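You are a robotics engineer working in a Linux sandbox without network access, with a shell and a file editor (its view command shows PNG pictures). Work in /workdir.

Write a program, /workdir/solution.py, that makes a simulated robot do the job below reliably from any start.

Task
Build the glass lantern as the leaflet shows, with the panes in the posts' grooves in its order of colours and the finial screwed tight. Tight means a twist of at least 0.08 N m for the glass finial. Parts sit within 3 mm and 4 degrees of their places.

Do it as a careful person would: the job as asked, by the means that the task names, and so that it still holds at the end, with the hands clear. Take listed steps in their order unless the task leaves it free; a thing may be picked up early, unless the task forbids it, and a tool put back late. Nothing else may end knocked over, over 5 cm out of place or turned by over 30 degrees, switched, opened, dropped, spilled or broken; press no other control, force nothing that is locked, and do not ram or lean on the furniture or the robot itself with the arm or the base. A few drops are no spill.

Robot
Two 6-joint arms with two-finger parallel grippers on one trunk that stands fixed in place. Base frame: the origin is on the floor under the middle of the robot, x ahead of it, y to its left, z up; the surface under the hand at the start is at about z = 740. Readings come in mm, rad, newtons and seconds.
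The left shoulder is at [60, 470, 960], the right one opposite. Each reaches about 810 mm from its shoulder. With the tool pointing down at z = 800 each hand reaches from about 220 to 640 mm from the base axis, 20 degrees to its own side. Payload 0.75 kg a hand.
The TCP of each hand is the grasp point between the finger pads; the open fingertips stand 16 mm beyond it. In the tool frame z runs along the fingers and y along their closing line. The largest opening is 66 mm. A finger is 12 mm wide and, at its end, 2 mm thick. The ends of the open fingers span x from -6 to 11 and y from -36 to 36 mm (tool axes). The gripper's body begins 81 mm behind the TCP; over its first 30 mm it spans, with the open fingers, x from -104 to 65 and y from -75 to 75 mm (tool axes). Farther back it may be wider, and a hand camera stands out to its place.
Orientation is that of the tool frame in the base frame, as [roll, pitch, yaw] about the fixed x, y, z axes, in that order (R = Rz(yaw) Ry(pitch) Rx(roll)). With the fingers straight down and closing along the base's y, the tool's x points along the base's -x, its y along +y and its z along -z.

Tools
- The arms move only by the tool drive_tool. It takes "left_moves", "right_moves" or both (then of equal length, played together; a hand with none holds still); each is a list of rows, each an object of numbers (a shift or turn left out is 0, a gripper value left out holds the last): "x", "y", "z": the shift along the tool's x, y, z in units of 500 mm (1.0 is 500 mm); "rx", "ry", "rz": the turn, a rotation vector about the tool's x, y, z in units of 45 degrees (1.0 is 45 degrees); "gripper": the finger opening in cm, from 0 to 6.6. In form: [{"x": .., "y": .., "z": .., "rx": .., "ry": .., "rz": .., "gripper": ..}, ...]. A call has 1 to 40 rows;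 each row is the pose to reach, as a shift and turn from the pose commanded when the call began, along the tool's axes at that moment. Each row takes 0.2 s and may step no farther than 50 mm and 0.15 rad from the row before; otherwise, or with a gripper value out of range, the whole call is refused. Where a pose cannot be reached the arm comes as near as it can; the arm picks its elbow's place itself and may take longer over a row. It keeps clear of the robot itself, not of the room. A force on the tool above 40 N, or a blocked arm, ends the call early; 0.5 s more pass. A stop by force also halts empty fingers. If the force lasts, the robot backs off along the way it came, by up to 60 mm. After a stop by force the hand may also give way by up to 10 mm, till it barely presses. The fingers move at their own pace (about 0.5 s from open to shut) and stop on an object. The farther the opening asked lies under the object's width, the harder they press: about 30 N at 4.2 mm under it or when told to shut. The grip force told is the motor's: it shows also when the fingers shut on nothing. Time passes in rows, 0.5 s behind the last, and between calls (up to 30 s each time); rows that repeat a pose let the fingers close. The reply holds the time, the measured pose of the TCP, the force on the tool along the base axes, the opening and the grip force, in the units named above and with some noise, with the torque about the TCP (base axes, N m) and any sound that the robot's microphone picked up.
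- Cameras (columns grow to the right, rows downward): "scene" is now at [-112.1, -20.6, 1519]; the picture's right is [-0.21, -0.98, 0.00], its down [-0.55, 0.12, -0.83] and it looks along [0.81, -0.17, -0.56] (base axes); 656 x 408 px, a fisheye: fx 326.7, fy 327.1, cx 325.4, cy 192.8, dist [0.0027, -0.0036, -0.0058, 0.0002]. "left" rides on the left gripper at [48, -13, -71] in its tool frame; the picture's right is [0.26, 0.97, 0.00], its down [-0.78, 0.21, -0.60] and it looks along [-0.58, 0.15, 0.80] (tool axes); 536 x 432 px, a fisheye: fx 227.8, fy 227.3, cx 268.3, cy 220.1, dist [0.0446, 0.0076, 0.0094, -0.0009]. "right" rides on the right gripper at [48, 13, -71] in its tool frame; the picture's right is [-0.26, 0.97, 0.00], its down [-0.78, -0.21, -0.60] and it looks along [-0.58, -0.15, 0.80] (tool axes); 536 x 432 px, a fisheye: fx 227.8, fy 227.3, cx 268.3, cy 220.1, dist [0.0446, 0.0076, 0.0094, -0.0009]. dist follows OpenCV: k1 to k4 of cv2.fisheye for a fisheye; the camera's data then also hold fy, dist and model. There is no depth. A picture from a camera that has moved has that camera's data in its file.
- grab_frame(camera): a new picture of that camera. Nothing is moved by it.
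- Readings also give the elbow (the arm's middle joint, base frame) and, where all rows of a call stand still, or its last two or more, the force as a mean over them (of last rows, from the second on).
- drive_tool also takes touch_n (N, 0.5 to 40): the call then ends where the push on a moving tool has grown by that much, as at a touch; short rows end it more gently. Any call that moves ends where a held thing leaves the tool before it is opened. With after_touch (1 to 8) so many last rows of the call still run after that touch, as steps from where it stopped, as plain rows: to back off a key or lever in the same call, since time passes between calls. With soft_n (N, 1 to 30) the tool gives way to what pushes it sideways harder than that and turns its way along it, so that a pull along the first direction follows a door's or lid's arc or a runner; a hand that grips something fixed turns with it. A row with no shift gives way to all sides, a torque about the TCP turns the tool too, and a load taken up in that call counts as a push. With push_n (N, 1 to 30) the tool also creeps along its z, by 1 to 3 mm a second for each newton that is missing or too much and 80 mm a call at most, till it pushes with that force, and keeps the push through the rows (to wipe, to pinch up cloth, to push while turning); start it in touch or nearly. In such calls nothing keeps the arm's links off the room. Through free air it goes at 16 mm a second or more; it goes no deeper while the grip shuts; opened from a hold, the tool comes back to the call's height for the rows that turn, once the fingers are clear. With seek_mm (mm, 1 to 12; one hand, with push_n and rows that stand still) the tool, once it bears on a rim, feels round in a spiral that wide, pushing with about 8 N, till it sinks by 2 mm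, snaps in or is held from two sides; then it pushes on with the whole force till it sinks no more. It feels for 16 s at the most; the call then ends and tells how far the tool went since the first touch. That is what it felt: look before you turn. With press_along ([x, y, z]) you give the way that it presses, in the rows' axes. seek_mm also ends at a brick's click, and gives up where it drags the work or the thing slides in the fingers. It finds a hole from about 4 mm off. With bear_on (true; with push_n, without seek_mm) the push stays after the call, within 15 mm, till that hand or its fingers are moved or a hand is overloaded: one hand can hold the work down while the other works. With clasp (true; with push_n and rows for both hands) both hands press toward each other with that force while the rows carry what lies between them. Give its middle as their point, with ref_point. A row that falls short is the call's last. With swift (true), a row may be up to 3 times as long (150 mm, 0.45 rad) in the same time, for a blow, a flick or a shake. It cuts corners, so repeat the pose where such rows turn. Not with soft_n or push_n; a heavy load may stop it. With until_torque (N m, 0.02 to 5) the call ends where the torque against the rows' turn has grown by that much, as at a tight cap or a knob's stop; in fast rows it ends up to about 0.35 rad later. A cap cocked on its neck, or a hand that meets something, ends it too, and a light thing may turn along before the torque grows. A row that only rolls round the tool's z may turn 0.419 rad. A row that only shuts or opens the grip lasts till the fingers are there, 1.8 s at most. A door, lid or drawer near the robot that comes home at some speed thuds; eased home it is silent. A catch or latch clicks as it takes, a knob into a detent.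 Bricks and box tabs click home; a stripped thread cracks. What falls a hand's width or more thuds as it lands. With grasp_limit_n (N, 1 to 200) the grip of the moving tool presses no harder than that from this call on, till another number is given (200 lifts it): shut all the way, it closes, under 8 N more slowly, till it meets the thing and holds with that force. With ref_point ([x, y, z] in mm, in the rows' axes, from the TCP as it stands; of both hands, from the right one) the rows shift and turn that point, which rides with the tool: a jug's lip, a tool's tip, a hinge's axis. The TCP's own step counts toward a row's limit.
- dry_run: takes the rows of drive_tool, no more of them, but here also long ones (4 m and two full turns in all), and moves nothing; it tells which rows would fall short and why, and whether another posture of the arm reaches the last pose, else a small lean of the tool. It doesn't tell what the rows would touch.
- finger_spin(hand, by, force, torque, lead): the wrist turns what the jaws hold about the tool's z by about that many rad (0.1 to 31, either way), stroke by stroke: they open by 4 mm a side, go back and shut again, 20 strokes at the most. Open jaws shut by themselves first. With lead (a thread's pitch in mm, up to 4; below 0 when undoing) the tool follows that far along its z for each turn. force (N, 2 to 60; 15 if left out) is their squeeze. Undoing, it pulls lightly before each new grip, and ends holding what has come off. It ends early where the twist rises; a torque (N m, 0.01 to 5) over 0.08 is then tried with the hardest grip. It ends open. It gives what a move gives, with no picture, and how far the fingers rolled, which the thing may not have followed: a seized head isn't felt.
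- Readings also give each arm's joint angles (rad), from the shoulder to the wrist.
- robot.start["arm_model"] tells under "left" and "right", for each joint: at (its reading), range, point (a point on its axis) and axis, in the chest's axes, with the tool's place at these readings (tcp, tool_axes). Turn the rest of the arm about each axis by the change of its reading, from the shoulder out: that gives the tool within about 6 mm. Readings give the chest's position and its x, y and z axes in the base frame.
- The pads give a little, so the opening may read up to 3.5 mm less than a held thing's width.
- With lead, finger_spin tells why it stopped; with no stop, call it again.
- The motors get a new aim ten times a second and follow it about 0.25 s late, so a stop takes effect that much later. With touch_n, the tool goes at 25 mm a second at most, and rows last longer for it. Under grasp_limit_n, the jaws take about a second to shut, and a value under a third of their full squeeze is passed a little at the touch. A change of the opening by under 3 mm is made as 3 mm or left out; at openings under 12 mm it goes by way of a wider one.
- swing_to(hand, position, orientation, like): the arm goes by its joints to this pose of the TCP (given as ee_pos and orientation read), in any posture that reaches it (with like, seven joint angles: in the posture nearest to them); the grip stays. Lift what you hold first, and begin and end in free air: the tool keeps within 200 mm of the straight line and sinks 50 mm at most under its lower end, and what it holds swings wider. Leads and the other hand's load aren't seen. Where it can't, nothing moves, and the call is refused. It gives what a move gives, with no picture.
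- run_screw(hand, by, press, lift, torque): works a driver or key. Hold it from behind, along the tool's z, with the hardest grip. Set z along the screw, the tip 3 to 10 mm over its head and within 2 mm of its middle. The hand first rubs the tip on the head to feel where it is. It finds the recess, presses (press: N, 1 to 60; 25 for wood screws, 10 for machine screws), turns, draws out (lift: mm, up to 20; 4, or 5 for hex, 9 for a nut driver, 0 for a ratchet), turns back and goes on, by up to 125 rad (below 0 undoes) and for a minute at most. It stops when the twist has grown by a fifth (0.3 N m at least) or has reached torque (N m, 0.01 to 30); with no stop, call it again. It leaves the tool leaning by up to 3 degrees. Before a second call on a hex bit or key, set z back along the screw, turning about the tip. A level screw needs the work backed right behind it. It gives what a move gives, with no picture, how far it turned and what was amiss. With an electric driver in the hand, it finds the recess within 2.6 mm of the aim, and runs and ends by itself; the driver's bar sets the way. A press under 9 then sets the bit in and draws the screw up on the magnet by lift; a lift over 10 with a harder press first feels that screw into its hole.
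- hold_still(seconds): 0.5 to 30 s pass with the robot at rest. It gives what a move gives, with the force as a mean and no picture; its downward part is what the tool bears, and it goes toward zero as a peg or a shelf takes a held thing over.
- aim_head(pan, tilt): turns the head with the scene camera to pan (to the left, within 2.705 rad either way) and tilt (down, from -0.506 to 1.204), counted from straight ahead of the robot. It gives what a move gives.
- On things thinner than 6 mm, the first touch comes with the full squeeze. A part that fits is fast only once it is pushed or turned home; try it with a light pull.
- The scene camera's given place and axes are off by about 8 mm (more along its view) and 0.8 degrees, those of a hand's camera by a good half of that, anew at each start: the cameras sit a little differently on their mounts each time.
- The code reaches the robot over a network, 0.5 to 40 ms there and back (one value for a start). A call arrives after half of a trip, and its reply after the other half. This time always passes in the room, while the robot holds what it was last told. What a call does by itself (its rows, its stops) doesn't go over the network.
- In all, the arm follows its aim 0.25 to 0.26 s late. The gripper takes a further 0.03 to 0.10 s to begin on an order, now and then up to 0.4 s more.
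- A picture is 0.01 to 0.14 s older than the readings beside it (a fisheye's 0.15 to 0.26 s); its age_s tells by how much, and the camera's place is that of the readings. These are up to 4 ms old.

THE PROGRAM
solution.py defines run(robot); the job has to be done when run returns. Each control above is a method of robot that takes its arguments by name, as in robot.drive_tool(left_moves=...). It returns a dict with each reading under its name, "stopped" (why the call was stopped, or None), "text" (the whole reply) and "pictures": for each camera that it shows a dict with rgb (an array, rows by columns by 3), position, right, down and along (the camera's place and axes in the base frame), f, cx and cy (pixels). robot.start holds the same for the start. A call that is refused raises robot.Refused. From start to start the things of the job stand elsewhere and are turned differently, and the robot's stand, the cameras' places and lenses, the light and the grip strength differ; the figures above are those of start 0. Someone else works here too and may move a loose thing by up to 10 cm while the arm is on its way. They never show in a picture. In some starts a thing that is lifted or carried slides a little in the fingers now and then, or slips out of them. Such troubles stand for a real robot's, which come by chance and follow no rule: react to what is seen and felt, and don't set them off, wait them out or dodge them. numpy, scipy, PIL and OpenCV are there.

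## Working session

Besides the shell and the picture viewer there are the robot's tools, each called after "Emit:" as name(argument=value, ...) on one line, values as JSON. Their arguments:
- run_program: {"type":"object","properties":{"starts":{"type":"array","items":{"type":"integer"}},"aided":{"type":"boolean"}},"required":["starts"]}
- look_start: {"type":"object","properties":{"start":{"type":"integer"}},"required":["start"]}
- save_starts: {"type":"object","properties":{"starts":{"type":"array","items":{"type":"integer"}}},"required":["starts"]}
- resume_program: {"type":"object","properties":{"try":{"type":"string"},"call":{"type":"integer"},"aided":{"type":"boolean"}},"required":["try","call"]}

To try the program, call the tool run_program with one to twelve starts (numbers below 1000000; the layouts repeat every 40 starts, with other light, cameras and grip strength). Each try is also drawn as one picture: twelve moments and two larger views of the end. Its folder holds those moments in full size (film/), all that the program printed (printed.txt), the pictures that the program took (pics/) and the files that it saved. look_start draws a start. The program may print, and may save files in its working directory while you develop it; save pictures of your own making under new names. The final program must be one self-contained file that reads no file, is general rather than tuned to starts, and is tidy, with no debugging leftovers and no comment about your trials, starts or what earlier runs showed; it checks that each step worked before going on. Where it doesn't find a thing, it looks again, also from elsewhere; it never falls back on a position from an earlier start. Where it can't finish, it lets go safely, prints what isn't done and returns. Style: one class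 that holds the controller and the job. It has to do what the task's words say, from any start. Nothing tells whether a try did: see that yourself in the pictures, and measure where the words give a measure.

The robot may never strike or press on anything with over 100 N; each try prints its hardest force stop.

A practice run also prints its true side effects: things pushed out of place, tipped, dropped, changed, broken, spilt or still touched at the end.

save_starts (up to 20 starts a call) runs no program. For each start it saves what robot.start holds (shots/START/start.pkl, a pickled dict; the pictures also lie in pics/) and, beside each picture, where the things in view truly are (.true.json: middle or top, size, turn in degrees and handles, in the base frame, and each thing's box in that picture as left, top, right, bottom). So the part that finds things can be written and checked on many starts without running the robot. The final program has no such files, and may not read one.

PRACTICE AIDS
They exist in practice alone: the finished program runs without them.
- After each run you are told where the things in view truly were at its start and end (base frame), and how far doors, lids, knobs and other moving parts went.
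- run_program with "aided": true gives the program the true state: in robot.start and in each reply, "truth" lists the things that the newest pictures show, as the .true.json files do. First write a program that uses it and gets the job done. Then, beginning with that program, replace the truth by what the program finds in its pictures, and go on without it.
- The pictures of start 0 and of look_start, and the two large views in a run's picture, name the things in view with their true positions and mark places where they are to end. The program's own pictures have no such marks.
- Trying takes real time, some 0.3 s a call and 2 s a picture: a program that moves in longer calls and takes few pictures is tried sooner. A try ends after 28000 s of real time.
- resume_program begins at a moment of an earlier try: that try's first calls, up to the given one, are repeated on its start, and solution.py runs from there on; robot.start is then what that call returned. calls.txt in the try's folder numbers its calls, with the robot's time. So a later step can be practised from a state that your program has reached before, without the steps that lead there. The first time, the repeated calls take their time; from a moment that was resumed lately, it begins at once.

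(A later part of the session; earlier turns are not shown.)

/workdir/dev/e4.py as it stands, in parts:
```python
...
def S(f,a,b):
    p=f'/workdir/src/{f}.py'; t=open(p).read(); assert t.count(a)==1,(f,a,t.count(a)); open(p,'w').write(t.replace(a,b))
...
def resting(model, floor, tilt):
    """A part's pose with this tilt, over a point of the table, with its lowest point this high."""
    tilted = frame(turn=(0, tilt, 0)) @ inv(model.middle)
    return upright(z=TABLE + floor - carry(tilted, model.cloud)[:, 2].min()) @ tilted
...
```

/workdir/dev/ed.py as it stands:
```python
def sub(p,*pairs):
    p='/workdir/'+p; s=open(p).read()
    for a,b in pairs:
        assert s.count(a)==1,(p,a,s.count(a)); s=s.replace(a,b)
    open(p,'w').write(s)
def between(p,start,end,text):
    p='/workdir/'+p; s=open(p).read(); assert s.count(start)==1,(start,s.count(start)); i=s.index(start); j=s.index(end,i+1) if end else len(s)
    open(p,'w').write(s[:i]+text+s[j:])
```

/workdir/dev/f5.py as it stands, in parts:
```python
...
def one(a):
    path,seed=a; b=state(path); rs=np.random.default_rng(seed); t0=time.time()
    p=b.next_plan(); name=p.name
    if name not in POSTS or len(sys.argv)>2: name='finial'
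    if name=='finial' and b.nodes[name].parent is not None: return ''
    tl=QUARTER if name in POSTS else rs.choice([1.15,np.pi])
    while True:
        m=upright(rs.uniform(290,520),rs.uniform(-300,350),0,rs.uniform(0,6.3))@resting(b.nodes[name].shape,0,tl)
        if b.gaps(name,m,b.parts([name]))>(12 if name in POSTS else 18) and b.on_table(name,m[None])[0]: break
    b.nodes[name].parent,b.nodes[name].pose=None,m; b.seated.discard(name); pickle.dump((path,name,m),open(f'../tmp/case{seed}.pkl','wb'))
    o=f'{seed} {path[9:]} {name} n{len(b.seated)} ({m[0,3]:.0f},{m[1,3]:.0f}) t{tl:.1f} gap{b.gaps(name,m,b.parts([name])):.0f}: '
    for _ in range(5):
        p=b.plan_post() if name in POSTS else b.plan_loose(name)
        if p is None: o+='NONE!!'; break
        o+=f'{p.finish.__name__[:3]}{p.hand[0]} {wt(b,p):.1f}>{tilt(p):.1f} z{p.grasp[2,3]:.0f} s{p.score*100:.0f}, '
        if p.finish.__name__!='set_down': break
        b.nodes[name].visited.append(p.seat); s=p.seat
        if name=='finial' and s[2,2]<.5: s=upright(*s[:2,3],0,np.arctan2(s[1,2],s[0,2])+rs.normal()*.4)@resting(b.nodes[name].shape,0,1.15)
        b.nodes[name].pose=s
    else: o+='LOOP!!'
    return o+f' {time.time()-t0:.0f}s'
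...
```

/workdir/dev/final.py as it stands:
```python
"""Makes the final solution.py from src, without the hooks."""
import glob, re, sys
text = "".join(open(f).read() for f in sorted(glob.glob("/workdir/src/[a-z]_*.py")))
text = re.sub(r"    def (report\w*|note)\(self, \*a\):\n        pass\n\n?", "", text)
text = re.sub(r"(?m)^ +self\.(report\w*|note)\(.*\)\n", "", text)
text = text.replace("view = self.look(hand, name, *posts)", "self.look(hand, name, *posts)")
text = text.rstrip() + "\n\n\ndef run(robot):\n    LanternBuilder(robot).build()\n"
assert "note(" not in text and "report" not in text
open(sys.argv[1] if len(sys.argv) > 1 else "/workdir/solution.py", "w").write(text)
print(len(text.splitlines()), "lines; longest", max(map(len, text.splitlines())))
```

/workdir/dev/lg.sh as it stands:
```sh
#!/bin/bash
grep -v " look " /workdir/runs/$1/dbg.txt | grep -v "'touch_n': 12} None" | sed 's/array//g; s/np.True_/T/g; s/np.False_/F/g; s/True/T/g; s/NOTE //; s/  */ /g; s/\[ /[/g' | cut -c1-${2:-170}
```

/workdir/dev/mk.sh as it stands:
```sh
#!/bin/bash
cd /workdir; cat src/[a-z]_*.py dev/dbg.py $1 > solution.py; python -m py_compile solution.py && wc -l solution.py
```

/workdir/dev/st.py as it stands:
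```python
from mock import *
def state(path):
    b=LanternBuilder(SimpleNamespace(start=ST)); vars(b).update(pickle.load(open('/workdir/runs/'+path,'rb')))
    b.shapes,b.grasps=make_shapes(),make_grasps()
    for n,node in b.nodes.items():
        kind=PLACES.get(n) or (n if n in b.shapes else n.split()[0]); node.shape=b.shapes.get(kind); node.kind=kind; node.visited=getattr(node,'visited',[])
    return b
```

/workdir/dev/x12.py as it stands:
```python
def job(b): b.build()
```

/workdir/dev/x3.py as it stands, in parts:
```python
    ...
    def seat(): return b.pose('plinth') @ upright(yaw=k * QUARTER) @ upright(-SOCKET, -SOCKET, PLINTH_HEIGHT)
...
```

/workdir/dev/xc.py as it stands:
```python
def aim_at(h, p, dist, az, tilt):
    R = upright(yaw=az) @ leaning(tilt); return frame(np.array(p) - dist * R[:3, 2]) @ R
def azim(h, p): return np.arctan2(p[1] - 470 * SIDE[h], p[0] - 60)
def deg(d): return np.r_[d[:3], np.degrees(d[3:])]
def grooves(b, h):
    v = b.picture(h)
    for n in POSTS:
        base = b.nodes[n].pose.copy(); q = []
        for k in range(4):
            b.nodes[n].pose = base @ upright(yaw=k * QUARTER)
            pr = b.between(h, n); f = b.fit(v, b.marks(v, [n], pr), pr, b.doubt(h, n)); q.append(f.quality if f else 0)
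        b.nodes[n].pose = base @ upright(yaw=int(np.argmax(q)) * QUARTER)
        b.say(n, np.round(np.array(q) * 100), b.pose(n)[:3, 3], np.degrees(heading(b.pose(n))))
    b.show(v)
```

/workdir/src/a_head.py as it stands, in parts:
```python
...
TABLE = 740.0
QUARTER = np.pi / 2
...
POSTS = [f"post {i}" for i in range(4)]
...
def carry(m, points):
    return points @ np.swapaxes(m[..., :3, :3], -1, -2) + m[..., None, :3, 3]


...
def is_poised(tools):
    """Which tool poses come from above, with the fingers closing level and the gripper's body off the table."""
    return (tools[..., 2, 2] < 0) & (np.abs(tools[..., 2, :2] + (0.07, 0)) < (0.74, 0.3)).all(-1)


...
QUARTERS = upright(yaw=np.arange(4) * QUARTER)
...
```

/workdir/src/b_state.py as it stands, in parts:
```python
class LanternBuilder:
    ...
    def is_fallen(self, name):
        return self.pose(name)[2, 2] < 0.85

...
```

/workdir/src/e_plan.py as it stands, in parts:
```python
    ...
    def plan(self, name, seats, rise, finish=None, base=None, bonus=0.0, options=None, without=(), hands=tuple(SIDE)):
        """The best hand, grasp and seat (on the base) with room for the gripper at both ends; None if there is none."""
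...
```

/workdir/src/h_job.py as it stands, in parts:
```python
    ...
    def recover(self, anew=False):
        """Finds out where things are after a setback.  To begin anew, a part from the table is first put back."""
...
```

```bash
cd /workdir/dev; python - <<'E'
from e4 import *
S(A,'''# The corner of the gripper that would meet the robot's own body, and how far ahead it must stay.
HEEL, BODY_FRONT = (-104.0, 0.0, -115.0, 1.0), 180.0
''','''# Outer corners of the gripper; each must stay ahead of the robot's own body or above it.
BULK = np.array([(x, side * y, z, 1.0) for x, y in ((-104, 30), (35, 75)) for side in (1, -1) for z in (-81, -131)])
BODY_FRONT, BODY_TOP = 195.0, 835.0
''')
S(E,'''        return np.where(is_poised(tools) & (tools[..., 0, :] @ HEEL > BODY_FRONT), np.minimum(ease, 0.55), -1)''',
'''        clear = ((tools[..., 0, :] @ BULK.T > BODY_FRONT) | (tools[..., 2, :] @ BULK.T > BODY_TOP)).all(-1)
        return np.where(is_poised(tools) & clear, np.minimum(ease, 0.55), -1)''')
S(C,'''may have been pushed this far.  Off its foot on the table it may also rock."""
        pose, model = self.pose(name), self.nodes[name].shape
        rock = 0.06 * (pose[2, 3] > TABLE + 3)
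''','''may have been pushed this far.  Unless it lies flat on the table it may also rock."""
        pose, model = self.pose(name), self.nodes[name].shape
        rock = 0.06 * (np.abs(pose[2, :3]).max() < 0.999 or carry(pose, model.cloud)[:, 2].min() > TABLE + 3)
''')
S(F,"lost = doubtful or seen.count(True) < seen.count(False)","lost = doubtful or self.is_fallen(name) or seen.count(True) < seen.count(False)")
S(G,'''            self.doubtful[name] = plan.seat[:2, 3], []
            self.recover()''','''            self.recover()''')
E
python p3.py > ../tmp/p3_new.txt; grep '!!' ../tmp/p3_new.txt; grep -E ":-|:[0-9][ (]|:1[0-9][ (]" ../tmp/p3_new.txt | cut -c1-200; python - <<'E'
t=open('f5.py').read()
t=t.replace("resting(b.nodes[name].shape,0,tl)\n","resting(b.nodes[name].shape,0,tl)@(QUARTERS[rs.integers(4)] if name in POSTS else np.eye(4))\n").replace("rs.choice([1.15,np.pi])","rs.choice([1.15,QUARTER,np.pi])")
open('f5.py','w').write(t)
E
python f5.py 0 > ../tmp/f5.txt; wc -l ../tmp/f5.txt; grep '!!' ../tmp/f5.txt
```

```text
 2 tea>r2:55 pli>l3:53(350,-48) DRAGr5:55(-61,-173) T r2:55 pl6:45 pl5:51 pl3:54 pl2:55 r2:55 r2:55 r3:50 r6:43 fin>r7:3 R l5:48 DRAGr5:55(49,174) F r0:50  home12 n16 5s
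14 fin>r0:55 pli>l3:53(350,-48) tea>r3:13 T r2:55 pl7:38 pl5:51 pl3:54 pl2:55 r3:54 r2:55 r3:54 r6:39 R l5:48 F r0:55  n14 4s
16 pli>l2:55(362,24) DRAGr5:55(-33,-3) T r5:22 pl5:47 pl5:51 pl3:54 pl3:54 r8:32 r3:52 r3:53 r8:23 fin>l8:-42 R l2:55 F l0:34  home30 n14 8s
18 fin>r0:55 pli>l5:48(398,-72) DRAGr5:55(-68,-80) T r2:55 pl6:-18 pl7:41 pl5:50 pl3:54 r2:55 r2:55 r5:50 r5:44 roo>l8:7 R l6:38 DRAGr5:55(47,88) F r0:44  home22 n16 2s
23 pli>r2:55(338,-36) tea>r8:15 T r2:55 pl6:31 pl6:45 pl3:54 pl3:54 r3:54 r2:55 r2:55 r6:43 R l3:53 F r0:51  n13 4s
26 tea>r2:55 pli>r2:55(362,-60) DRAGr5:55(-16,-60) T r2:55 pl8:30 pl6:33 pl5:51 pl3:54 r3:54 r2:55 r2:55 r5:45 fin>r7:16 R l5:48 DRAGr5:55(5,60) F r0:55  home11 n16 4s
33 pli>l3:53(362,-48) DRAGr5:55(0,-100) fin>r5:39 T r2:55 pl7:15 pl8:37 pl5:51 pl3:53 r3:54 r2:55 r2:55 r5:46 R l5:48 DRAGr5:55(2,100) F r0:49  home2 n15 3s
39 pli>r2:55(362,-48) DRAGr5:55(0,-60) T r2:55 pl6:-25 pl7:39 pl9:8 pl3:54 r3:54 r2:55 r2:55 r6:38 fin>r8:-24 R l5:48 DRAGr5:55(2,59) F r0:49  home1 n15 4s
61 ../tmp/f5.txt
5 321/state60.pkl post 0 n1 (506,-238) t1.6 gap12: NONE!! 2s
31 328/state81.pkl post 0 n2 (527,-199) t1.6 gap28: NONE!! 0s
41 333/state78.pkl post 3 n2 (550,-67) t1.6 gap20: NONE!! 0s
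43 333/state123.pkl post 1 n4 (424,-89) t1.6 gap32: NONE!! 0s
```

```bash
cd /workdir; python dev/final.py tmp/final_037.py; dev/mk.sh "dev/xc.py dev/x12.py"; df -h /workdir | tail -1
```

```text
1826 lines; longest 137
1929 solution.py
/dev/vda        252G   16G   66G  19% /
```

Emit:
run_program(starts=[425,439,416,418,423,402,414,426,433,409,430,431])

```text
start 425: the program ran to its end; ended at 780 s after 440 calls; force stops 0; side effects: none; picture: runs/037_start425/film.png
truly, at the start (base frame, mm): lantern plinth middle [449.0, -4.0, 755.0], turned -87.0 degrees; grooved corner post middle [595.0, 307.0, 812.0], turned -112.0 degrees; grooved corner post middle [575.0, 256.0, 812.0], turned -112.0 degrees; grooved corner post middle [554.0, 205.0, 812.0], turned -22.0 degrees; grooved corner post middle [533.0, 154.0, 812.0], turned 158.0 degrees; teal lantern pane middle [457.0, -188.0, 802.0], turned -65.0 degrees; yellow lantern pane middle [385.0, -222.0, 802.0], turned -65.0 degrees; red lantern pane middle [502.0, -291.0, 802.0], turned -65.0 degrees; blue lantern pane middle [433.0, -323.0, 802.0], turned -65.0 degrees; battery tea light middle [337.0, -11.0, 759.0], turned -171.0 degrees; lantern roof middle [363.0, 163.0, 765.0], turned -84.0 degrees; glass finial middle [584.0, 34.0, 754.0], turned 58.0 degrees; pane stand middle [444.0, -256.0, 753.0], turned -65.0 degrees
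truly, at the end (base frame, mm): lantern plinth middle [380.0, -55.0, 755.0], turned -70.0 degrees; grooved corner post middle [405.0, 0.0, 814.0], turned -161.0 degrees; grooved corner post middle [325.0, -29.0, 814.0], turned -71.0 degrees; grooved corner post middle [354.0, -110.0, 814.0], turned 19.0 degrees; grooved corner post middle [435.0, -80.0, 814.0], turned 109.0 degrees; teal lantern pane middle [394.0, -95.0, 820.0], turned 20.0 degrees; red lantern pane middle [365.0, -14.0, 820.0], turned 19.0 degrees; blue lantern pane middle [339.0, -70.0, 820.0], turned -70.0 degrees; lantern roof middle [380.0, -55.0, 896.0], turned -161.0 degrees; glass finial middle [380.0, -55.0, 929.0], turned 175.0 degrees; pane stand middle [443.0, -257.0, 753.0], turned -65.0 degrees
The lantern is built.

start 439: the program ran to its end; ended at 875 s after 499 calls; force stops 0; side effects: none; picture: runs/037_start439/film.png
truly, at the start (base frame, mm): lantern plinth middle [376.0, -60.0, 755.0], turned -95.0 degrees; grooved corner post middle [556.0, 195.0, 812.0], turned -68.0 degrees; grooved corner post middle [577.0, 144.0, 812.0], turned -68.0 degrees; grooved corner post middle [598.0, 93.0, 812.0], turned 22.0 degrees; grooved corner post middle [619.0, 42.0, 812.0], turned -158.0 degrees; teal lantern pane middle [582.0, -164.0, 802.0], turned -90.0 degrees; yellow lantern pane middle [502.0, -164.0, 802.0], turned -90.0 degrees; red lantern pane middle [578.0, -276.0, 802.0], turned -90.0 degrees; blue lantern pane middle [502.0, -276.0, 802.0], turned -90.0 degrees; battery tea light middle [402.0, -190.0, 759.0], turned 64.0 degrees; lantern roof middle [424.0, 236.0, 765.0], turned 13.0 degrees; glass finial middle [671.0, -79.0,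 754.0], turned -158.0 degrees; pane stand middle [540.0, -220.0, 753.0], turned -90.0 degrees; post stand middle [588.0, 119.0, 751.0], turned -68.0 degrees
truly, at the end (base frame, mm): lantern plinth middle [364.0, -52.0, 755.0], turned -100.0 degrees; grooved corner post middle [399.0, -102.0, 814.0], turned 79.0 degrees; grooved corner post middle [315.0, -86.0, 815.0], turned -12.0 degrees; grooved corner post middle [330.0, -2.0, 814.0], turned -101.0 degrees; yellow lantern pane middle [323.0, -43.0, 820.0], turned -101.0 degrees; red lantern pane middle [357.0, -94.0, 820.0], turned -10.0 degrees; lantern roof middle [365.0, -51.0, 896.0], turned 78.0 degrees; glass finial middle [365.0, -51.0, 929.0], turned -42.0 degrees
Setback: the grooves of post 3 face another way
The lantern is built.

start 416: the program ran to its end; ended at 818 s after 463 calls; force stops 0; side effects: none; picture: runs/037_start416/film.png
truly, at the start (base frame, mm): lantern plinth middle [365.0, -19.0, 755.0], turned 89.0 degrees; grooved corner post middle [627.0, 301.0, 812.0], turned -116.0 degrees; grooved corner post middle [603.0, 252.0, 812.0], turned -116.0 degrees; grooved corner post middle [579.0, 202.0, 812.0], turned -26.0 degrees; grooved corner post middle [554.0, 153.0, 812.0], turned 154.0 degrees; teal lantern pane middle [579.0, -122.0, 802.0], turned -85.0 degrees; yellow lantern pane middle [499.0, -128.0, 802.0], turned -85.0 degrees; red lantern pane middle [585.0, -234.0, 802.0], turned -85.0 degrees; blue lantern pane middle [508.0, -240.0, 802.0], turned -85.0 degrees; battery tea light middle [667.0, -189.0, 759.0], turned 117.0 degrees; lantern roof middle [386.0, 251.0, 765.0], turned -108.0 degrees; glass finial middle [637.0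, 24.0, 754.0], turned -80.0 degrees; pane stand middle [542.0, -181.0, 753.0], turned -85.0 degrees
truly, at the end (base frame, mm): lantern plinth middle [362.0, -46.0, 755.0], turned 90.0 degrees; grooved corner post middle [320.0, -3.0, 814.0], turned -92.0 degrees; grooved corner post middle [405.0, -3.0, 815.0], turned 178.0 degrees; grooved corner post middle [319.0, -88.0, 814.0], turned -1.0 degrees; grooved corner post middle [404.0, -89.0, 815.0], turned 88.0 degrees; teal lantern pane middle [362.0, -3.0, 820.0], turned 179.0 degrees; yellow lantern pane middle [319.0, -46.0, 820.0], turned -90.0 degrees; red lantern pane middle [362.0, -89.0, 820.0], turned 179.0 degrees; lantern roof middle [362.0, -46.0, 896.0], turned -92.0 degrees; glass finial middle [362.0, -46.0, 929.0], turned 172.0 degrees
Setback: stopped in row 1 (right hand): the held thing left the tool; the commanded pose is now the measured one
The lantern is built.

start 418: the program ran to its end; ended at 852 s after 481 calls; force stops 0; side effects: none; picture: runs/037_start418/film.png
truly, at the start (base frame, mm): lantern plinth middle [484.0, 51.0, 755.0], turned -92.0 degrees; grooved corner post middle [528.0, 334.0, 812.0], turned -109.0 degrees; grooved corner post middle [511.0, 282.0, 812.0], turned -109.0 degrees; grooved corner post middle [493.0, 230.0, 812.0], turned -19.0 degrees; grooved corner post middle [476.0, 178.0, 812.0], turned 161.0 degrees; teal lantern pane middle [685.0, -182.0, 802.0], turned -96.0 degrees; yellow lantern pane middle [605.0, -173.0, 802.0], turned -96.0 degrees; red lantern pane middle [669.0, -293.0, 802.0], turned -96.0 degrees; blue lantern pane middle [593.0, -285.0, 802.0], turned -96.0 degrees; battery tea light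 middle [434.0, -290.0, 759.0], turned 55.0 degrees; lantern roof middle [638.0, 49.0, 765.0], turned 82.0 degrees; glass finial middle [379.0, -29.0, 754.0], turned -109.0 degrees; post stand middle [502.0, 256.0, 751.0], turned -109.0 degrees; pane stand middle [637.0, -233.0, 753.0], turned -96.0 degrees
truly, at the end (base frame, mm): lantern plinth middle [406.0, -70.0, 755.0], turned -92.0 degrees; grooved corner post middle [365.0, -26.0, 814.0], turned -93.0 degrees; grooved corner post middle [447.0, -115.0, 815.0], turned 87.0 degrees; grooved corner post middle [362.0, -112.0, 814.0], turned -4.0 degrees; yellow lantern pane middle [363.0, -69.0, 820.0], turned -92.0 degrees; red lantern pane middle [404.0, -113.0, 820.0], turned 177.0 degrees; lantern roof middle [406.0, -71.0, 897.0], turned 86.0 degrees; glass finial middle [406.0, -71.0, 929.0], turned 110.0 degrees; post stand middle [501.0, 256.0, 751.0], turned -108.0 degrees
Setback: the finial is not seen where it should be
The lantern is built.

start 423: the program ran to its end; ended at 721 s after 423 calls; force stops 0; side effects: none; picture: runs/037_start423/film.png
truly, at the start (base frame, mm): lantern plinth middle [372.0, -79.0, 755.0], turned 8.0 degrees; grooved corner post middle [590.0, 235.0, 812.0], turned -108.0 degrees; grooved corner post middle [574.0, 183.0, 812.0], turned -108.0 degrees; grooved corner post middle [557.0, 131.0, 812.0], turned -18.0 degrees; grooved corner post middle [541.0, 78.0, 812.0], turned 162.0 degrees; teal lantern pane middle [623.0, -244.0, 802.0], turned -107.0 degrees; yellow lantern pane middle [546.0, -221.0, 802.0], turned -107.0 degrees; red lantern pane middle [587.0, -350.0, 802.0], turned -107.0 degrees; blue lantern pane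 middle [514.0, -328.0, 802.0], turned -107.0 degrees; battery tea light middle [624.0, -85.0, 759.0], turned -40.0 degrees; lantern roof middle [402.0, 131.0, 765.0], turned 177.0 degrees; glass finial middle [433.0, -276.0, 754.0], turned 120.0 degrees; post stand middle [565.0, 157.0, 751.0], turned -108.0 degrees; pane stand middle [567.0, -285.0, 753.0], turned -107.0 degrees
truly, at the end (base frame, mm): lantern plinth middle [351.0, -34.0, 755.0], turned -2.0 degrees; grooved corner post middle [310.0, 10.0, 814.0], turned -93.0 degrees; grooved corner post middle [307.0, -76.0, 814.0], turned -4.0 degrees; grooved corner post middle [393.0, -79.0, 814.0], turned 88.0 degrees; yellow lantern pane middle [309.0, -33.0, 820.0], turned -92.0 degrees; red lantern pane middle [350.0, -77.0, 820.0], turned 178.0 degrees; lantern roof middle [351.0, -34.0, 896.0], turned 87.0 degrees; glass finial middle [351.0, -34.0, 929.0], turned -25.0 degrees
The lantern is built.

start 402: the program ran to its end; ended at 853 s after 490 calls; force stops 0; side effects: none; picture: runs/037_start402/film.png
truly, at the start (base frame, mm): lantern plinth middle [377.0, 79.0, 755.0], turned -120.0 degrees; grooved corner post middle [515.0, 436.0, 812.0], turned -83.0 degrees; grooved corner post middle [522.0, 382.0, 812.0], turned -83.0 degrees; grooved corner post middle [529.0, 327.0, 812.0], turned 7.0 degrees; grooved corner post middle [536.0, 273.0, 812.0], turned -173.0 degrees; teal lantern pane middle [639.0, 17.0, 802.0], turned -99.0 degrees; yellow lantern pane middle [560.0, 29.0, 802.0], turned -99.0 degrees; red lantern pane middle [619.0, -93.0, 802.0], turned -99.0 degrees; blue lantern pane middle [543.0, -82.0, 802.0], turned -99.0 degrees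; battery tea light middle [346.0, -50.0, 759.0], turned 67.0 degrees; lantern roof middle [402.0, 363.0, 765.0], turned -89.0 degrees; glass finial middle [706.0, -188.0, 754.0], turned -139.0 degrees; pane stand middle [590.0, -32.0, 753.0], turned -99.0 degrees; post stand middle [526.0, 355.0, 751.0], turned -83.0 degrees
truly, at the end (base frame, mm): lantern plinth middle [364.0, -59.0, 755.0], turned -90.0 degrees; grooved corner post middle [321.0, -16.0, 814.0], turned -93.0 degrees; grooved corner post middle [407.0, -17.0, 815.0], turned 178.0 degrees; grooved corner post middle [320.0, -102.0, 814.0], turned -1.0 degrees; grooved corner post middle [406.0, -103.0, 815.0], turned 89.0 degrees; yellow lantern pane middle [321.0, -59.0, 820.0], turned -91.0 degrees; red lantern pane middle [363.0, -102.0, 820.0], turned 179.0 degrees; lantern roof middle [363.0, -60.0, 896.0], turned -2.0 degrees; glass finial middle [363.0, -60.0, 929.0], turned 99.0 degrees; post stand middle [525.0, 354.0, 751.0], turned -83.0 degrees
The lantern is built.

start 414: the program ran to its end; ended at 715 s after 409 calls; force stops 0; side effects: none; picture: runs/037_start414/film.png
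truly, at the start (base frame, mm): lantern plinth middle [386.0, 87.0, 755.0], turned 81.0 degrees; grooved corner post middle [547.0, 337.0, 812.0], turned -83.0 degrees; grooved corner post middle [554.0, 283.0, 812.0], turned -83.0 degrees; grooved corner post middle [561.0, 228.0, 812.0], turned 7.0 degrees; grooved corner post middle [569.0, 174.0, 812.0], turned -173.0 degrees; teal lantern pane middle [565.0, -100.0, 802.0], turned -101.0 degrees; yellow lantern pane middle [487.0, -84.0, 802.0], turned -101.0 degrees; red lantern pane middle [540.0, -209.0, 802.0], turned -101.0 degrees; blue lantern pane middle [465.0, -194.0, 802.0], turned -101.0 degrees; battery tea light middle [647.0, -191.0, 759.0], turned 44.0 degrees; lantern roof middle [392.0, 324.0, 765.0], turned -44.0 degrees; glass finial middle [395.0, -78.0, 754.0], turned -9.0 degrees; post stand middle [558.0, 256.0, 751.0], turned -83.0 degrees; pane stand middle [513.0, -147.0, 753.0], turned -101.0 degrees
truly, at the end (base frame, mm): lantern plinth middle [342.0, -46.0, 755.0], turned 90.0 degrees; grooved corner post middle [299.0, -2.0, 814.0], turned -92.0 degrees; grooved corner post middle [299.0, -88.0, 814.0], turned -2.0 degrees; grooved corner post middle [385.0, -89.0, 814.0], turned 89.0 degrees; yellow lantern pane middle [299.0, -45.0, 820.0], turned -90.0 degrees; red lantern pane middle [341.0, -89.0, 820.0], turned 179.0 degrees; lantern roof middle [342.0, -46.0, 896.0], turned -2.0 degrees; glass finial middle [342.0, -46.0, 929.0], turned -152.0 degrees
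The lantern is built.

start 426: the program ran to its end; ended at 1166 s after 662 calls; force stops 0; side effects: none; picture: runs/037_start426/film.png
truly, at the start (base frame, mm): lantern plinth middle [379.0, -94.0, 755.0], turned -69.0 degrees; grooved corner post middle [603.0, 333.0, 812.0], turned -87.0 degrees; grooved corner post middle [606.0, 278.0, 812.0], turned -87.0 degrees; grooved corner post middle [609.0, 224.0, 812.0], turned 3.0 degrees; grooved corner post middle [611.0, 169.0, 812.0], turned -177.0 degrees; teal lantern pane middle [602.0, -178.0, 802.0], turned -89.0 degrees; yellow lantern pane middle [522.0, -180.0, 802.0], turned -89.0 degrees; red lantern pane middle [602.0, -290.0, 802.0], turned -89.0 degrees; blue lantern pane middle [525.0, -292.0, 802.0], turned -89.0 degrees; battery tea light middle [439.0, -259.0, 759.0], turned -156.0 degrees; lantern roof middle [413.0, 130.0, 765.0], turned 53.0 degrees; glass finial middle [618.0, -58.0, 754.0], turned -95.0 degrees; pane stand middle [562.0, -235.0, 753.0], turned -89.0 degrees
truly, at the end (base frame, mm): lantern plinth middle [360.0, -57.0, 755.0], turned -91.0 degrees; grooved corner post middle [318.0, -13.0, 815.0], turned -93.0 degrees; grooved corner post middle [316.0, -99.0, 814.0], turned -3.0 degrees; grooved corner post middle [402.0, -101.0, 815.0], turned 89.0 degrees; yellow lantern pane middle [317.0, -56.0, 820.0], turned -92.0 degrees; red lantern pane middle [359.0, -100.0, 820.0], turned -2.0 degrees; lantern roof middle [360.0, -57.0, 897.0], turned 87.0 degrees; glass finial middle [360.0, -57.0, 929.0], turned 131.0 degrees
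Setback: the post 3 does not go in
Setback: stopped in row 8 (left hand): the held thing left the tool; the commanded pose is now the measured one
Setback: the post 3 is not seen where it should be
The lantern is built.

start 433: the program ran to its end; ended at 741 s after 425 calls; force stops 0; side effects: none; picture: runs/037_start433/film.png
truly, at the start (base frame, mm): lantern plinth middle [407.0, 50.0, 755.0], turned -168.0 degrees; grooved corner post middle [627.0, 292.0, 812.0], turned -92.0 degrees; grooved corner post middle [626.0, 237.0, 812.0], turned -92.0 degrees; grooved corner post middle [625.0, 182.0, 812.0], turned -2.0 degrees; grooved corner post middle [623.0, 127.0, 812.0], turned 178.0 degrees; teal lantern pane middle [582.0, -114.0, 802.0], turned -90.0 degrees; yellow lantern pane middle [502.0, -114.0, 802.0], turned -90.0 degrees; red lantern pane middle [578.0, -226.0, 802.0], turned -90.0 degrees; blue lantern pane middle [502.0, -226.0, 802.0], turned -90.0 degrees; battery tea light middle [390.0, -188.0, 759.0], turned 150.0 degrees; lantern roof middle [441.0, 277.0, 765.0], turned 33.0 degrees; glass finial middle [517.0, -12.0, 754.0], turned -91.0 degrees; pane stand middle [540.0, -170.0, 753.0], turned -90.0 degrees; post stand middle [625.0, 210.0, 751.0], turned -92.0 degrees
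truly, at the end (base frame, mm): lantern plinth middle [347.0, -44.0, 755.0], turned 170.0 degrees; grooved corner post middle [313.0, 6.0, 814.0], turned -101.0 degrees; grooved corner post middle [298.0, -79.0, 815.0], turned -12.0 degrees; grooved corner post middle [382.0, -94.0, 814.0], turned 79.0 degrees; yellow lantern pane middle [305.0, -37.0, 820.0], turned -100.0 degrees; red lantern pane middle [340.0, -86.0, 820.0], turned -11.0 degrees; lantern roof middle [348.0, -44.0, 896.0], turned 78.0 degrees; glass finial middle [348.0, -44.0, 929.0], turned 113.0 degrees
The lantern is built.

start 409: the program ran to its end; ended at 797 s after 444 calls; force stops 0; side effects: none; picture: runs/037_start409/film.png
truly, at the start (base frame, mm): lantern plinth middle [406.0, 11.0, 755.0], turned -91.0 degrees; grooved corner post middle [552.0, 277.0, 812.0], turned -83.0 degrees; grooved corner post middle [559.0, 223.0, 812.0], turned -83.0 degrees; grooved corner post middle [566.0, 168.0, 812.0], turned 7.0 degrees; grooved corner post middle [573.0, 114.0, 812.0], turned -173.0 degrees; teal lantern pane middle [573.0, -180.0, 802.0], turned -89.0 degrees; yellow lantern pane middle [493.0, -182.0, 802.0], turned -89.0 degrees; red lantern pane middle [571.0, -292.0, 802.0], turned -89.0 degrees; blue lantern pane middle [495.0, -293.0, 802.0], turned -89.0 degrees; lantern roof middle [373.0, 181.0, 765.0], turned -84.0 degrees; glass finial middle [432.0, -236.0, 754.0], turned -3.0 degrees; pane stand middle [532.0, -237.0, 753.0], turned -89.0 degrees
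truly, at the end (base frame, mm): lantern plinth middle [354.0, -60.0, 755.0], turned -81.0 degrees; grooved corner post middle [305.0, -25.0, 815.0], turned -82.0 degrees; grooved corner post middle [390.0, -11.0, 815.0], turned -172.0 degrees; grooved corner post middle [319.0, -109.0, 815.0], turned 8.0 degrees; grooved corner post middle [404.0, -96.0, 814.0], turned 98.0 degrees; yellow lantern pane middle [348.0, -18.0, 820.0], turned -171.0 degrees; red lantern pane middle [312.0, -67.0, 820.0], turned -81.0 degrees; blue lantern pane middle [361.0, -102.0, 820.0], turned -171.0 degrees; lantern roof middle [355.0, -60.0, 896.0], turned -172.0 degrees; glass finial middle [355.0, -60.0, 929.0], turned -144.0 degrees
The lantern is built.

start 430: the program ran to its end; ended at 693 s after 397 calls; force stops 0; side effects: none; picture: runs/037_start430/film.png
truly, at the start (base frame, mm): lantern plinth middle [400.0, 74.0, 755.0], turned 3.0 degrees; grooved corner post middle [595.0, 374.0, 812.0], turned -85.0 degrees; grooved corner post middle [599.0, 319.0, 812.0], turned -85.0 degrees; grooved corner post middle [604.0, 264.0, 812.0], turned 5.0 degrees; grooved corner post middle [608.0, 209.0, 812.0], turned -175.0 degrees; teal lantern pane middle [492.0, -112.0, 802.0], turned -62.0 degrees; yellow lantern pane middle [421.0, -150.0, 802.0], turned -62.0 degrees; red lantern pane middle [542.0, -212.0, 802.0], turned -62.0 degrees; blue lantern pane middle [475.0, -248.0, 802.0], turned -62.0 degrees; battery tea light middle [557.0, 74.0, 759.0], turned -12.0 degrees; lantern roof middle [454.0, 265.0, 765.0], turned -57.0 degrees; glass finial middle [333.0, -200.0, 754.0], turned 55.0 degrees; post stand middle [601.0, 291.0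, 751.0], turned -85.0 degrees; pane stand middle [482.0, -181.0, 753.0], turned -62.0 degrees
truly, at the end (base frame, mm): lantern plinth middle [370.0, -13.0, 755.0], turned 19.0 degrees; grooved corner post middle [396.0, 42.0, 814.0], turned -161.0 degrees; grooved corner post middle [315.0, 14.0, 814.0], turned -72.0 degrees; grooved corner post middle [344.0, -67.0, 814.0], turned 18.0 degrees; grooved corner post middle [425.0, -39.0, 814.0], turned 107.0 degrees; yellow lantern pane middle [356.0, 28.0, 820.0], turned 19.0 degrees; red lantern pane middle [330.0, -27.0, 820.0], turned -71.0 degrees; blue lantern pane middle [384.0, -53.0, 820.0], turned 19.0 degrees; lantern roof middle [370.0, -13.0, 896.0], turned -72.0 degrees; glass finial middle [370.0, -13.0, 929.0], turned -72.0 degrees
Setback: the finial is not seen where it should be
The lantern is built.

start 431: the program ran to its end; ended at 788 s after 441 calls; force stops 0; side effects: none; picture: runs/037_start431/film.png
truly, at the start (base frame, mm): lantern plinth middle [338.0, 235.0, 755.0], turned 168.0 degrees; grooved corner post middle [506.0, 483.0, 812.0], turned -99.0 degrees; grooved corner post middle [497.0, 428.0, 812.0], turned -99.0 degrees; grooved corner post middle [489.0, 374.0, 812.0], turned -9.0 degrees; grooved corner post middle [480.0, 320.0, 812.0], turned 171.0 degrees; teal lantern pane middle [449.0, -58.0, 802.0], turned -98.0 degrees; yellow lantern pane middle [370.0, -47.0, 802.0], turned -98.0 degrees; red lantern pane middle [431.0, -168.0, 802.0], turned -98.0 degrees; blue lantern pane middle [355.0, -158.0, 802.0], turned -98.0 degrees; battery tea light middle [526.0, 150.0, 759.0], turned 59.0 degrees; lantern roof middle [316.0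, 447.0, 765.0], turned 92.0 degrees; glass finial middle [545.0, -163.0, 754.0], turned -150.0 degrees; post stand middle [493.0, 401.0, 751.0], turned -99.0 degrees
truly, at the end (base frame, mm): lantern plinth middle [286.0, 46.0, 755.0], turned 179.0 degrees; grooved corner post middle [244.0, 89.0, 814.0], turned -92.0 degrees; grooved corner post middle [243.0, 4.0, 814.0], turned -4.0 degrees; grooved corner post middle [328.0, 2.0, 814.0], turned 89.0 degrees; red lantern pane middle [243.0, 46.0, 820.0], turned -91.0 degrees; blue lantern pane middle [285.0, 2.0, 820.0], turned 179.0 degrees; lantern roof middle [286.0, 46.0, 896.0], turned 178.0 degrees; glass finial middle [286.0, 46.0, 929.0], turned -24.0 degrees; post stand middle [492.0, 402.0, 751.0], turned -99.0 degrees
The lantern is built.
```

```bash
cd /workdir; for s in 416 418 430 439; do echo == $s; dev/lg.sh 037_start$s 170 | grep -B5 -A7 -E "SETBACK" | sed 's/ F \[.*//' ; done
```

```text
== 416
[52 98s] PLAN tea light set_down right 0.16 0.45 [330. -325. 740.]
[58 108s] pick tea light [0.2 0.8 0.8 0. 0.2 -0.1]
[59 109s] width 36.1 31.3
[63 117s] jump tea light [0. -1. -25.5 0.9 -0.1 -0.1] 0.17 0.99
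[64 117s] REPLY drive_tool {} stopped in row 1 (right hand): the held thing left the tool; the commanded pose is now the measured one | right joints allow a turn about th
[64 118s] SETBACK stopped in row 1 (right hand): the held thing left the tool; the commanded pose is now the measured one
[65 119s] DROP tea light [335.1 -319.4 741.8]
[71 128s] search tea light (536,-247,764) 0.93 (329,-308,764) 0.89 (341,-292,759) 1.03 (366,-353,759) 0.78 (345,-319,740) 1.55 (728,21,740) 0.98 (738,-126,740) 0.83 (728,
[75 136s] search tea light (333,-315,764) 1.18 (291,-501,764) 0.63 (369,-312,759) 0.94 (520,-445,759) 0.93 (345,-320,740) 1.55 (728,20,740) 0.99 (738,-125,740) 0.78 (727,
[75 136s] DUMP 75
[75 136s] PLAN tea light insert right 0.55 0.15 [0. 0. 24.]
[81 146s] pick tea light [0. -0.2 1.1 -0.2 -0.1 0.1]
[82 148s] width 36.4 31.2
== 418
[15 30s] grooves post 3 [9.2 9. 26.1 17.7] 2
[15 30s] search tea light (443,-291,740) 1.42 (755,230,740) 0.89 (757,160,740) 1.04 (762,107,740) 0.91
[15 30s] search finial (387,-30,740) 1.73 (448,152,740) 0.90 (235,-382,740) 0.73 (234,-317,740) 0.64
[15 30s] DUMP 15
[15 30s] PLAN finial set_down right 0.55 0.0 [405. -400. 740.]
[20 44s] SETBACK the finial is not seen where it should be
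[26 53s] search finial (393,-107,748) 1.41 (307,54,748) 0.85 (389,-135,754) 1.31 (264,-100,754) 0.81 (391,-122,768) 1.09 (460,133,768) 0.90 (391,-123,740) 1.67 (230,-384,
[30 63s] search finial (405,-117,748) 1.39 (562,82,748) 0.91 (390,-135,754) 1.23 (312,103,754) 0.82 (393,-120,768) 1.12 (448,138,768) 1.05 (390,-122,740) 1.69 (228,-381,7
[30 63s] DUMP 30
[30 63s] PLAN finial set_down right 0.55 0.0 [380. -400. 740.]
[36 74s] pick finial [0.4 0.6 -0.1 -0.2 -0.3 0.2]
[37 76s] width 26.2 29.0
[46 90s] DUMP 46
== 430
[295 499s] seen [-0.9 0.2 3.4 -1.8 2.1 0.1]
[296 502s] home [-0.5 1.4 0.7 0.1 -0.1 -0. ]
[299 506s] seated roof [-0.5 1.1 0.4 -0.1 -0.1 0. ]
[299 506s] DUMP 299
[299 506s] PLAN finial start_thread right 0.16 0.0 [0. 0. 176.5]
[304 519s] SETBACK the finial is not seen where it should be
[309 527s] jump finial [6.2 -1.7 0.2 -0. 0. 0. ] 0.41 0.64 F
[310 527s] search finial (351,-276,748) 1.34 (254,-53,748) 0.90 (355,-249,754) 1.18 (255,11,754) 1.01 (348,-265,768) 1.17 (374,-99,768) 0.91 (347,-262,740) 1.59 (726,208,
[314 536s] search finial (361,-268,748) 1.28 (254,-53,748) 0.90 (358,-269,754) 1.17 (255,11,754) 0.98 (350,-262,768) 1.10 (373,-98,768) 0.87 (346,-263,740) 1.63 (737,-5,7
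[314 536s] DUMP 314
[314 536s] PLAN finial start_thread right 0.15 0.0 [0. 0. 176.5]
[320 547s] pick finial [0.2 -0.4 1.1 0.2 0.1 0.1]
[321 548s] width 26.4 33.3
== 439
[193 347s] home [0. 0.2 -0.3 -0. -0.3 0. ]
[196 350s] seated post 1 [-0.1 0.5 -1.4 0.1 -0.1 -0.6]
[196 350s] DUMP 196
[196 350s] PLAN post 3 insert left 0.11 0.9 [-43. 43. 10.]
[199 361s] grooves post 3 [13. 13. 17.2 15. ] 2
[199 361s] SETBACK the grooves of post 3 face another way
[205 370s] DUMP 205
[205 370s] PLAN post 3 insert left 0.15 0.9 [-43. 43. 10.] F
[207 376s] grooves post 3 [26.8 24.1 14.7 19.2] 0
[213 381s] pick post 3 [0.1 -0.1 0.7 0. 0.4 0.2]
[214 382s] width 17.3 27.3
[222 396s] dock post 3 [1.5 0.6 1.3 0.2 -0.2 -0.2]
[223 403s] swept [0. 1.3 8.8 -9.6 9.5 0.1]
```

```bash
cd /workdir; dev/lg.sh 037_start426 130 | awk '/PLAN post 3/{p=1} /PLAN pane/{p=0} p' | sed 's/ F \[.*//' | head -110
```

```text
[111 198s] PLAN post 3 insert left 0.31 0.83 [43. -43. 10.]
[113 203s] grooves post 3 [26.5 22.1 11.2 7.8] 0
[122 211s] pick post 3 [0.7 -0. -0. -0.2 0. 0. ]
[123 213s] width 17.3 32.1
[131 223s] dock post 3 [-0.2 -1.2 0.7 0.1 0.1 0.2]
[133 235s] swept [-3.8 -0.2 13.7 -10.1 -9.1 -0. ]
[134 235s] seen [-1.9 0.3 14.1 -10. -9.6 -0.4]
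[140 241s] dock post 3 [2.2 6.8 -2. 0.1 -0.1 -0.3]
[141 246s] swept [3.3 -0.1 13.1 9.2 -8.8 0.3]
[142 246s] seen [3.7 0.3 13.2 9.5 -9.5 0.1]
[148 251s] dock post 3 [1.3 -1.7 0.2 0.1 -0.1 0.2]
[150 263s] swept [-6.6 8. 14.3 -9.7 -9.2 -0.6]
[151 263s] seen [-6.6 8.2 14.4 -9.7 -9.2 -0.7]
[157 268s] dock post 3 [-1.3 2.1 -0.5 -0. 0.1 -0.3]
[158 274s] swept [-0.3 -2.7 14.3 9.4 -8.8 0.2]
[159 274s] seen [1.5 -2. 14.6 9.7 -9.6 0.1]
[165 280s] dock post 3 [1.4 -0.2 -0.9 0.1 -0.1 -0.1]
[167 292s] swept [-7.7 8.2 14.2 -9.7 -9. -0.2]
[168 292s] seen [-7.4 8.1 14.3 -9.8 -9.2 -0.2]
[174 297s] dock post 3 [-3. 2.7 -1.4 0.2 0.1 -0.1]
[175 305s] swept [-2.1 -2.4 13.8 9.5 -9.2 0.2]
[176 305s] seen [-1.3 -2.5 14. 9.5 -9.6 0.3]
[178 307s] SETBACK the post 3 does not go in
[184 316s] PLAN post 3 insert left 0.31 0.83 [43. -43. 10.] F
[185 316s] REPLY drive_tool {} stopped in row 8 (left hand): the held thing left the tool; the commanded pose is now the measured 
[185 319s] SETBACK stopped in row 8 (left hand): the held thing left the tool; the commanded pose is now the measured one
[186 320s] DROP post 3 [387.2 427.5 957.6]
[192 325s] search post 3 (557,321,748) 1.17 (557,321,748) 1.25 (557,321,748) 1.14 (557,321,748) 1.13 (565,278,748) 1.12 (565,278,7
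[196 334s] search post 3 (565,294,748) 1.27 (565,294,748) 1.09 (565,294,748) 1.15 (565,294,748) 1.20 (545,318,748) 1.13 (545,318,7
[196 334s] DUMP 196
[196 334s] PLAN post 3 set_down left 0.38 1.12 [335.5 400. 749. ]
[202 349s] pick post 3 [0.5 0.6 -0.6 -0. 0. 0.1]
[203 351s] width 17.3 32.0
[217 369s] search post 3 (543,250,748) 0.97 (543,250,748) 0.93 (543,250,748) 0.93 (543,250,748) 0.92 (557,318,748) 1.22 (557,318,7
[221 378s] search post 3 (562,315,748) 1.29 (562,315,748) 1.38 (562,315,748) 1.27 (562,315,748) 1.24 (543,323,748) 1.06 (543,323,7
[221 378s] DUMP 221
[221 378s] PLAN post 3 set_down left 0.3 1.2 [344.1 287.8 749. ]
[227 394s] jump post 3 [-19.1 -0.7 4.1 0.3 9.2 2.6] 0.61 1.08
[232 398s] pick post 3 [-0.3 -1.2 -1.9 0.1 -0.3 0. ]
[233 399s] width 17.3 31.9
[247 418s] search post 3 (557,251,748) 0.91 (557,251,748) 0.84 (557,251,748) 0.83 (557,251,748) 0.96 (538,299,748) 1.00 (538,299,7
[251 427s] search post 3 (562,333,748) 1.17 (562,333,748) 1.17 (562,333,748) 1.19 (562,333,748) 1.15 (545,245,748) 0.87 (545,245,7
[251 427s] DUMP 251
[251 427s] PLAN post 3 insert left 0.5 0.9 [43. 43. 10.]
[255 440s] SETBACK the post 3 is not seen where it should be
[261 447s] search post 3 (560,248,748) 0.85 (560,248,748) 0.84 (560,248,748) 0.89 (560,248,748) 0.94 (544,318,748) 1.13 (544,318,7
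[265 458s] search post 3 (563,315,748) 1.26 (563,315,748) 1.32 (563,315,748) 1.27 (563,315,748) 1.24 (564,294,748) 1.15 (564,294,7
[265 458s] DUMP 265
[265 458s] PLAN post 3 set_down left 0.38 1.12 [344.1 327.8 749. ]
[271 475s] pick post 3 [0.7 -0.5 0.2 0.5 0.1 0.2]
[272 477s] width 17.3 32.0
[274 479s] jump post 3 [0.7 -3.8 2.3 -1.4 -0.6 1.5] 0.93 0.99
[286 495s] jump post 3 [2.6 0.1 1.4 0. -0.9 -0. ] 0.75 0.87 F
[286 495s] search post 3 (559,249,748) 0.89 (559,249,748) 0.86 (559,249,748) 0.91 (559,249,748) 0.88 (528,274,748) 0.75 (528,274,7
[290 505s] search post 3 (543,313,748) 1.08 (543,313,748) 1.14 (543,313,748) 1.06 (543,313,748) 1.10 (569,242,748) 0.78 (569,242,7
[290 505s] DUMP 290
[290 505s] PLAN post 3 insert left 0.5 0.9 [43. 43. 10.]
[296 519s] pick post 3 [1.1 0.2 -0.7 -0. 0.1 0.2]
[297 520s] width 17.3 31.4
[303 531s] jump pane stand [0.7 4.5 -0.4 -0. 0. 0.9] 0.81 0.87
[305 532s] dock post 3 [0.2 1.5 -0.1 0.3 0.1 -0.1]
[307 543s] swept [-1.3 -2.6 10.6 9.5 -9.7 -0. ]
[308 543s] seen [0.4 -1.5 10.2 9.7 -10.2 0.3]
[309 548s] home [-0.7 -2.4 0.7 -0.2 0.1 0.2]
[312 552s] seated post 3 [-0.6 -2.1 1.5 -0.1 0.8 1.4]
[319 569s] grooves post 3 [41.7 18.9 16.1 33.3] 3
[319 569s] DUMP 319
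[319 569s] PLAN post 1 insert left 0.54 0.3 [-43. 43. 10.]
[322 578s] grooves post 1 [36.4 25.5 7.3 8.3] 0
[326 582s] pick post 1 [-0.3 -0.4 -0.4 0.2 -0. 0.3]
[327 584s] width 17.3 31.7
[335 594s] dock post 1 [2.4 -2.5 1. 0. -0.3 0.1]
[337 605s] swept [-1.5 1.5 9.4 -9.5 -9.7 0.3]
[338 605s] seen [0.7 -0.6 9.6 -10.3 -10.6 0.9]
[339 610s] home [-0.7 -0.5 -0.9 0.1 0.1 -0.1]
[342 614s] seated post 1 [-0.1 -1.9 1. 0.6 0.1 1.9]
[342 614s] DUMP 342
[342 614s] PLAN post 3 insert right 0.54 0.3 [43. -43. 10.]
[345 626s] grooves post 3 [45.6 55.7 25.5 21.1] 0
[349 630s] pick post 3 [-0.8 -0.4 -0.1 -0. 0.2 0.1]
[350 632s] width 17.3 32.1
[358 639s] dock post 3 [-0.1 -2.3 0.8 -0.3 0.3 -0.2]
[360 650s] swept [7.3 0.8 14.2 -10.2 9. 0.1]
[361 650s] seen [6.6 0.6 14.2 -10.4 9.6 -0.3]
[367 655s] dock post 3 [1. 0.3 0.1 -0. -0.1 0.4]
[369 666s] swept [-0.8 -1.3 9.1 9.8 -10. -0.2]
[370 666s] seen [0.9 0.8 9.2 10.5 -10.3 -0. ]
[371 672s] home [-0.3 0.1 -0.9 0.2 -0.2 -0.3]
[374 675s] seated post 3 [-0.1 -0.2 -1.5 0. 0. -0.5]
[374 675s] DUMP 374
[374 675s] PLAN post 0 insert left 0.51 0.45 [43. 43. 10.]
[377 684s] grooves post 0 [38.4 23.3 14.1 12.7] 0
[383 689s] pick post 0 [-0.7 -1.5 1. -0.1 0. -0.3]
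[384 690s] width 17.3 32.1
[388 697s] jump post 0 [-0.4 2. -5.2 -0.5 -0.1 1.6] 0.84 0.88
[390 699s] jump post 0 [0.6 -1.9 4.6 0.7 0.1 0. ] 0.84 0.94
[392 700s] dock post 0 [-2.2 -0.3 0.6 0.2 0. -0.5]
[394 712s] swept [-0. 3.4 11.4 -9.2 9.9 0.2]
[395 712s] jump post 0 [-0.2 -3.9 -2.3 -2.6 0.3 0.6] 0.9 0.97
[395 712s] seen [-1.1 -0.2 9.7 -11.7 10.1 0.4]
[396 718s] home [-0. -0.5 0.2 -0.1 -0. -0. ]
[399 721s] seated post 0 [-0.1 -0.3 1.2 0.9 0.4 -0. ]
[399 721s] DUMP 399
```

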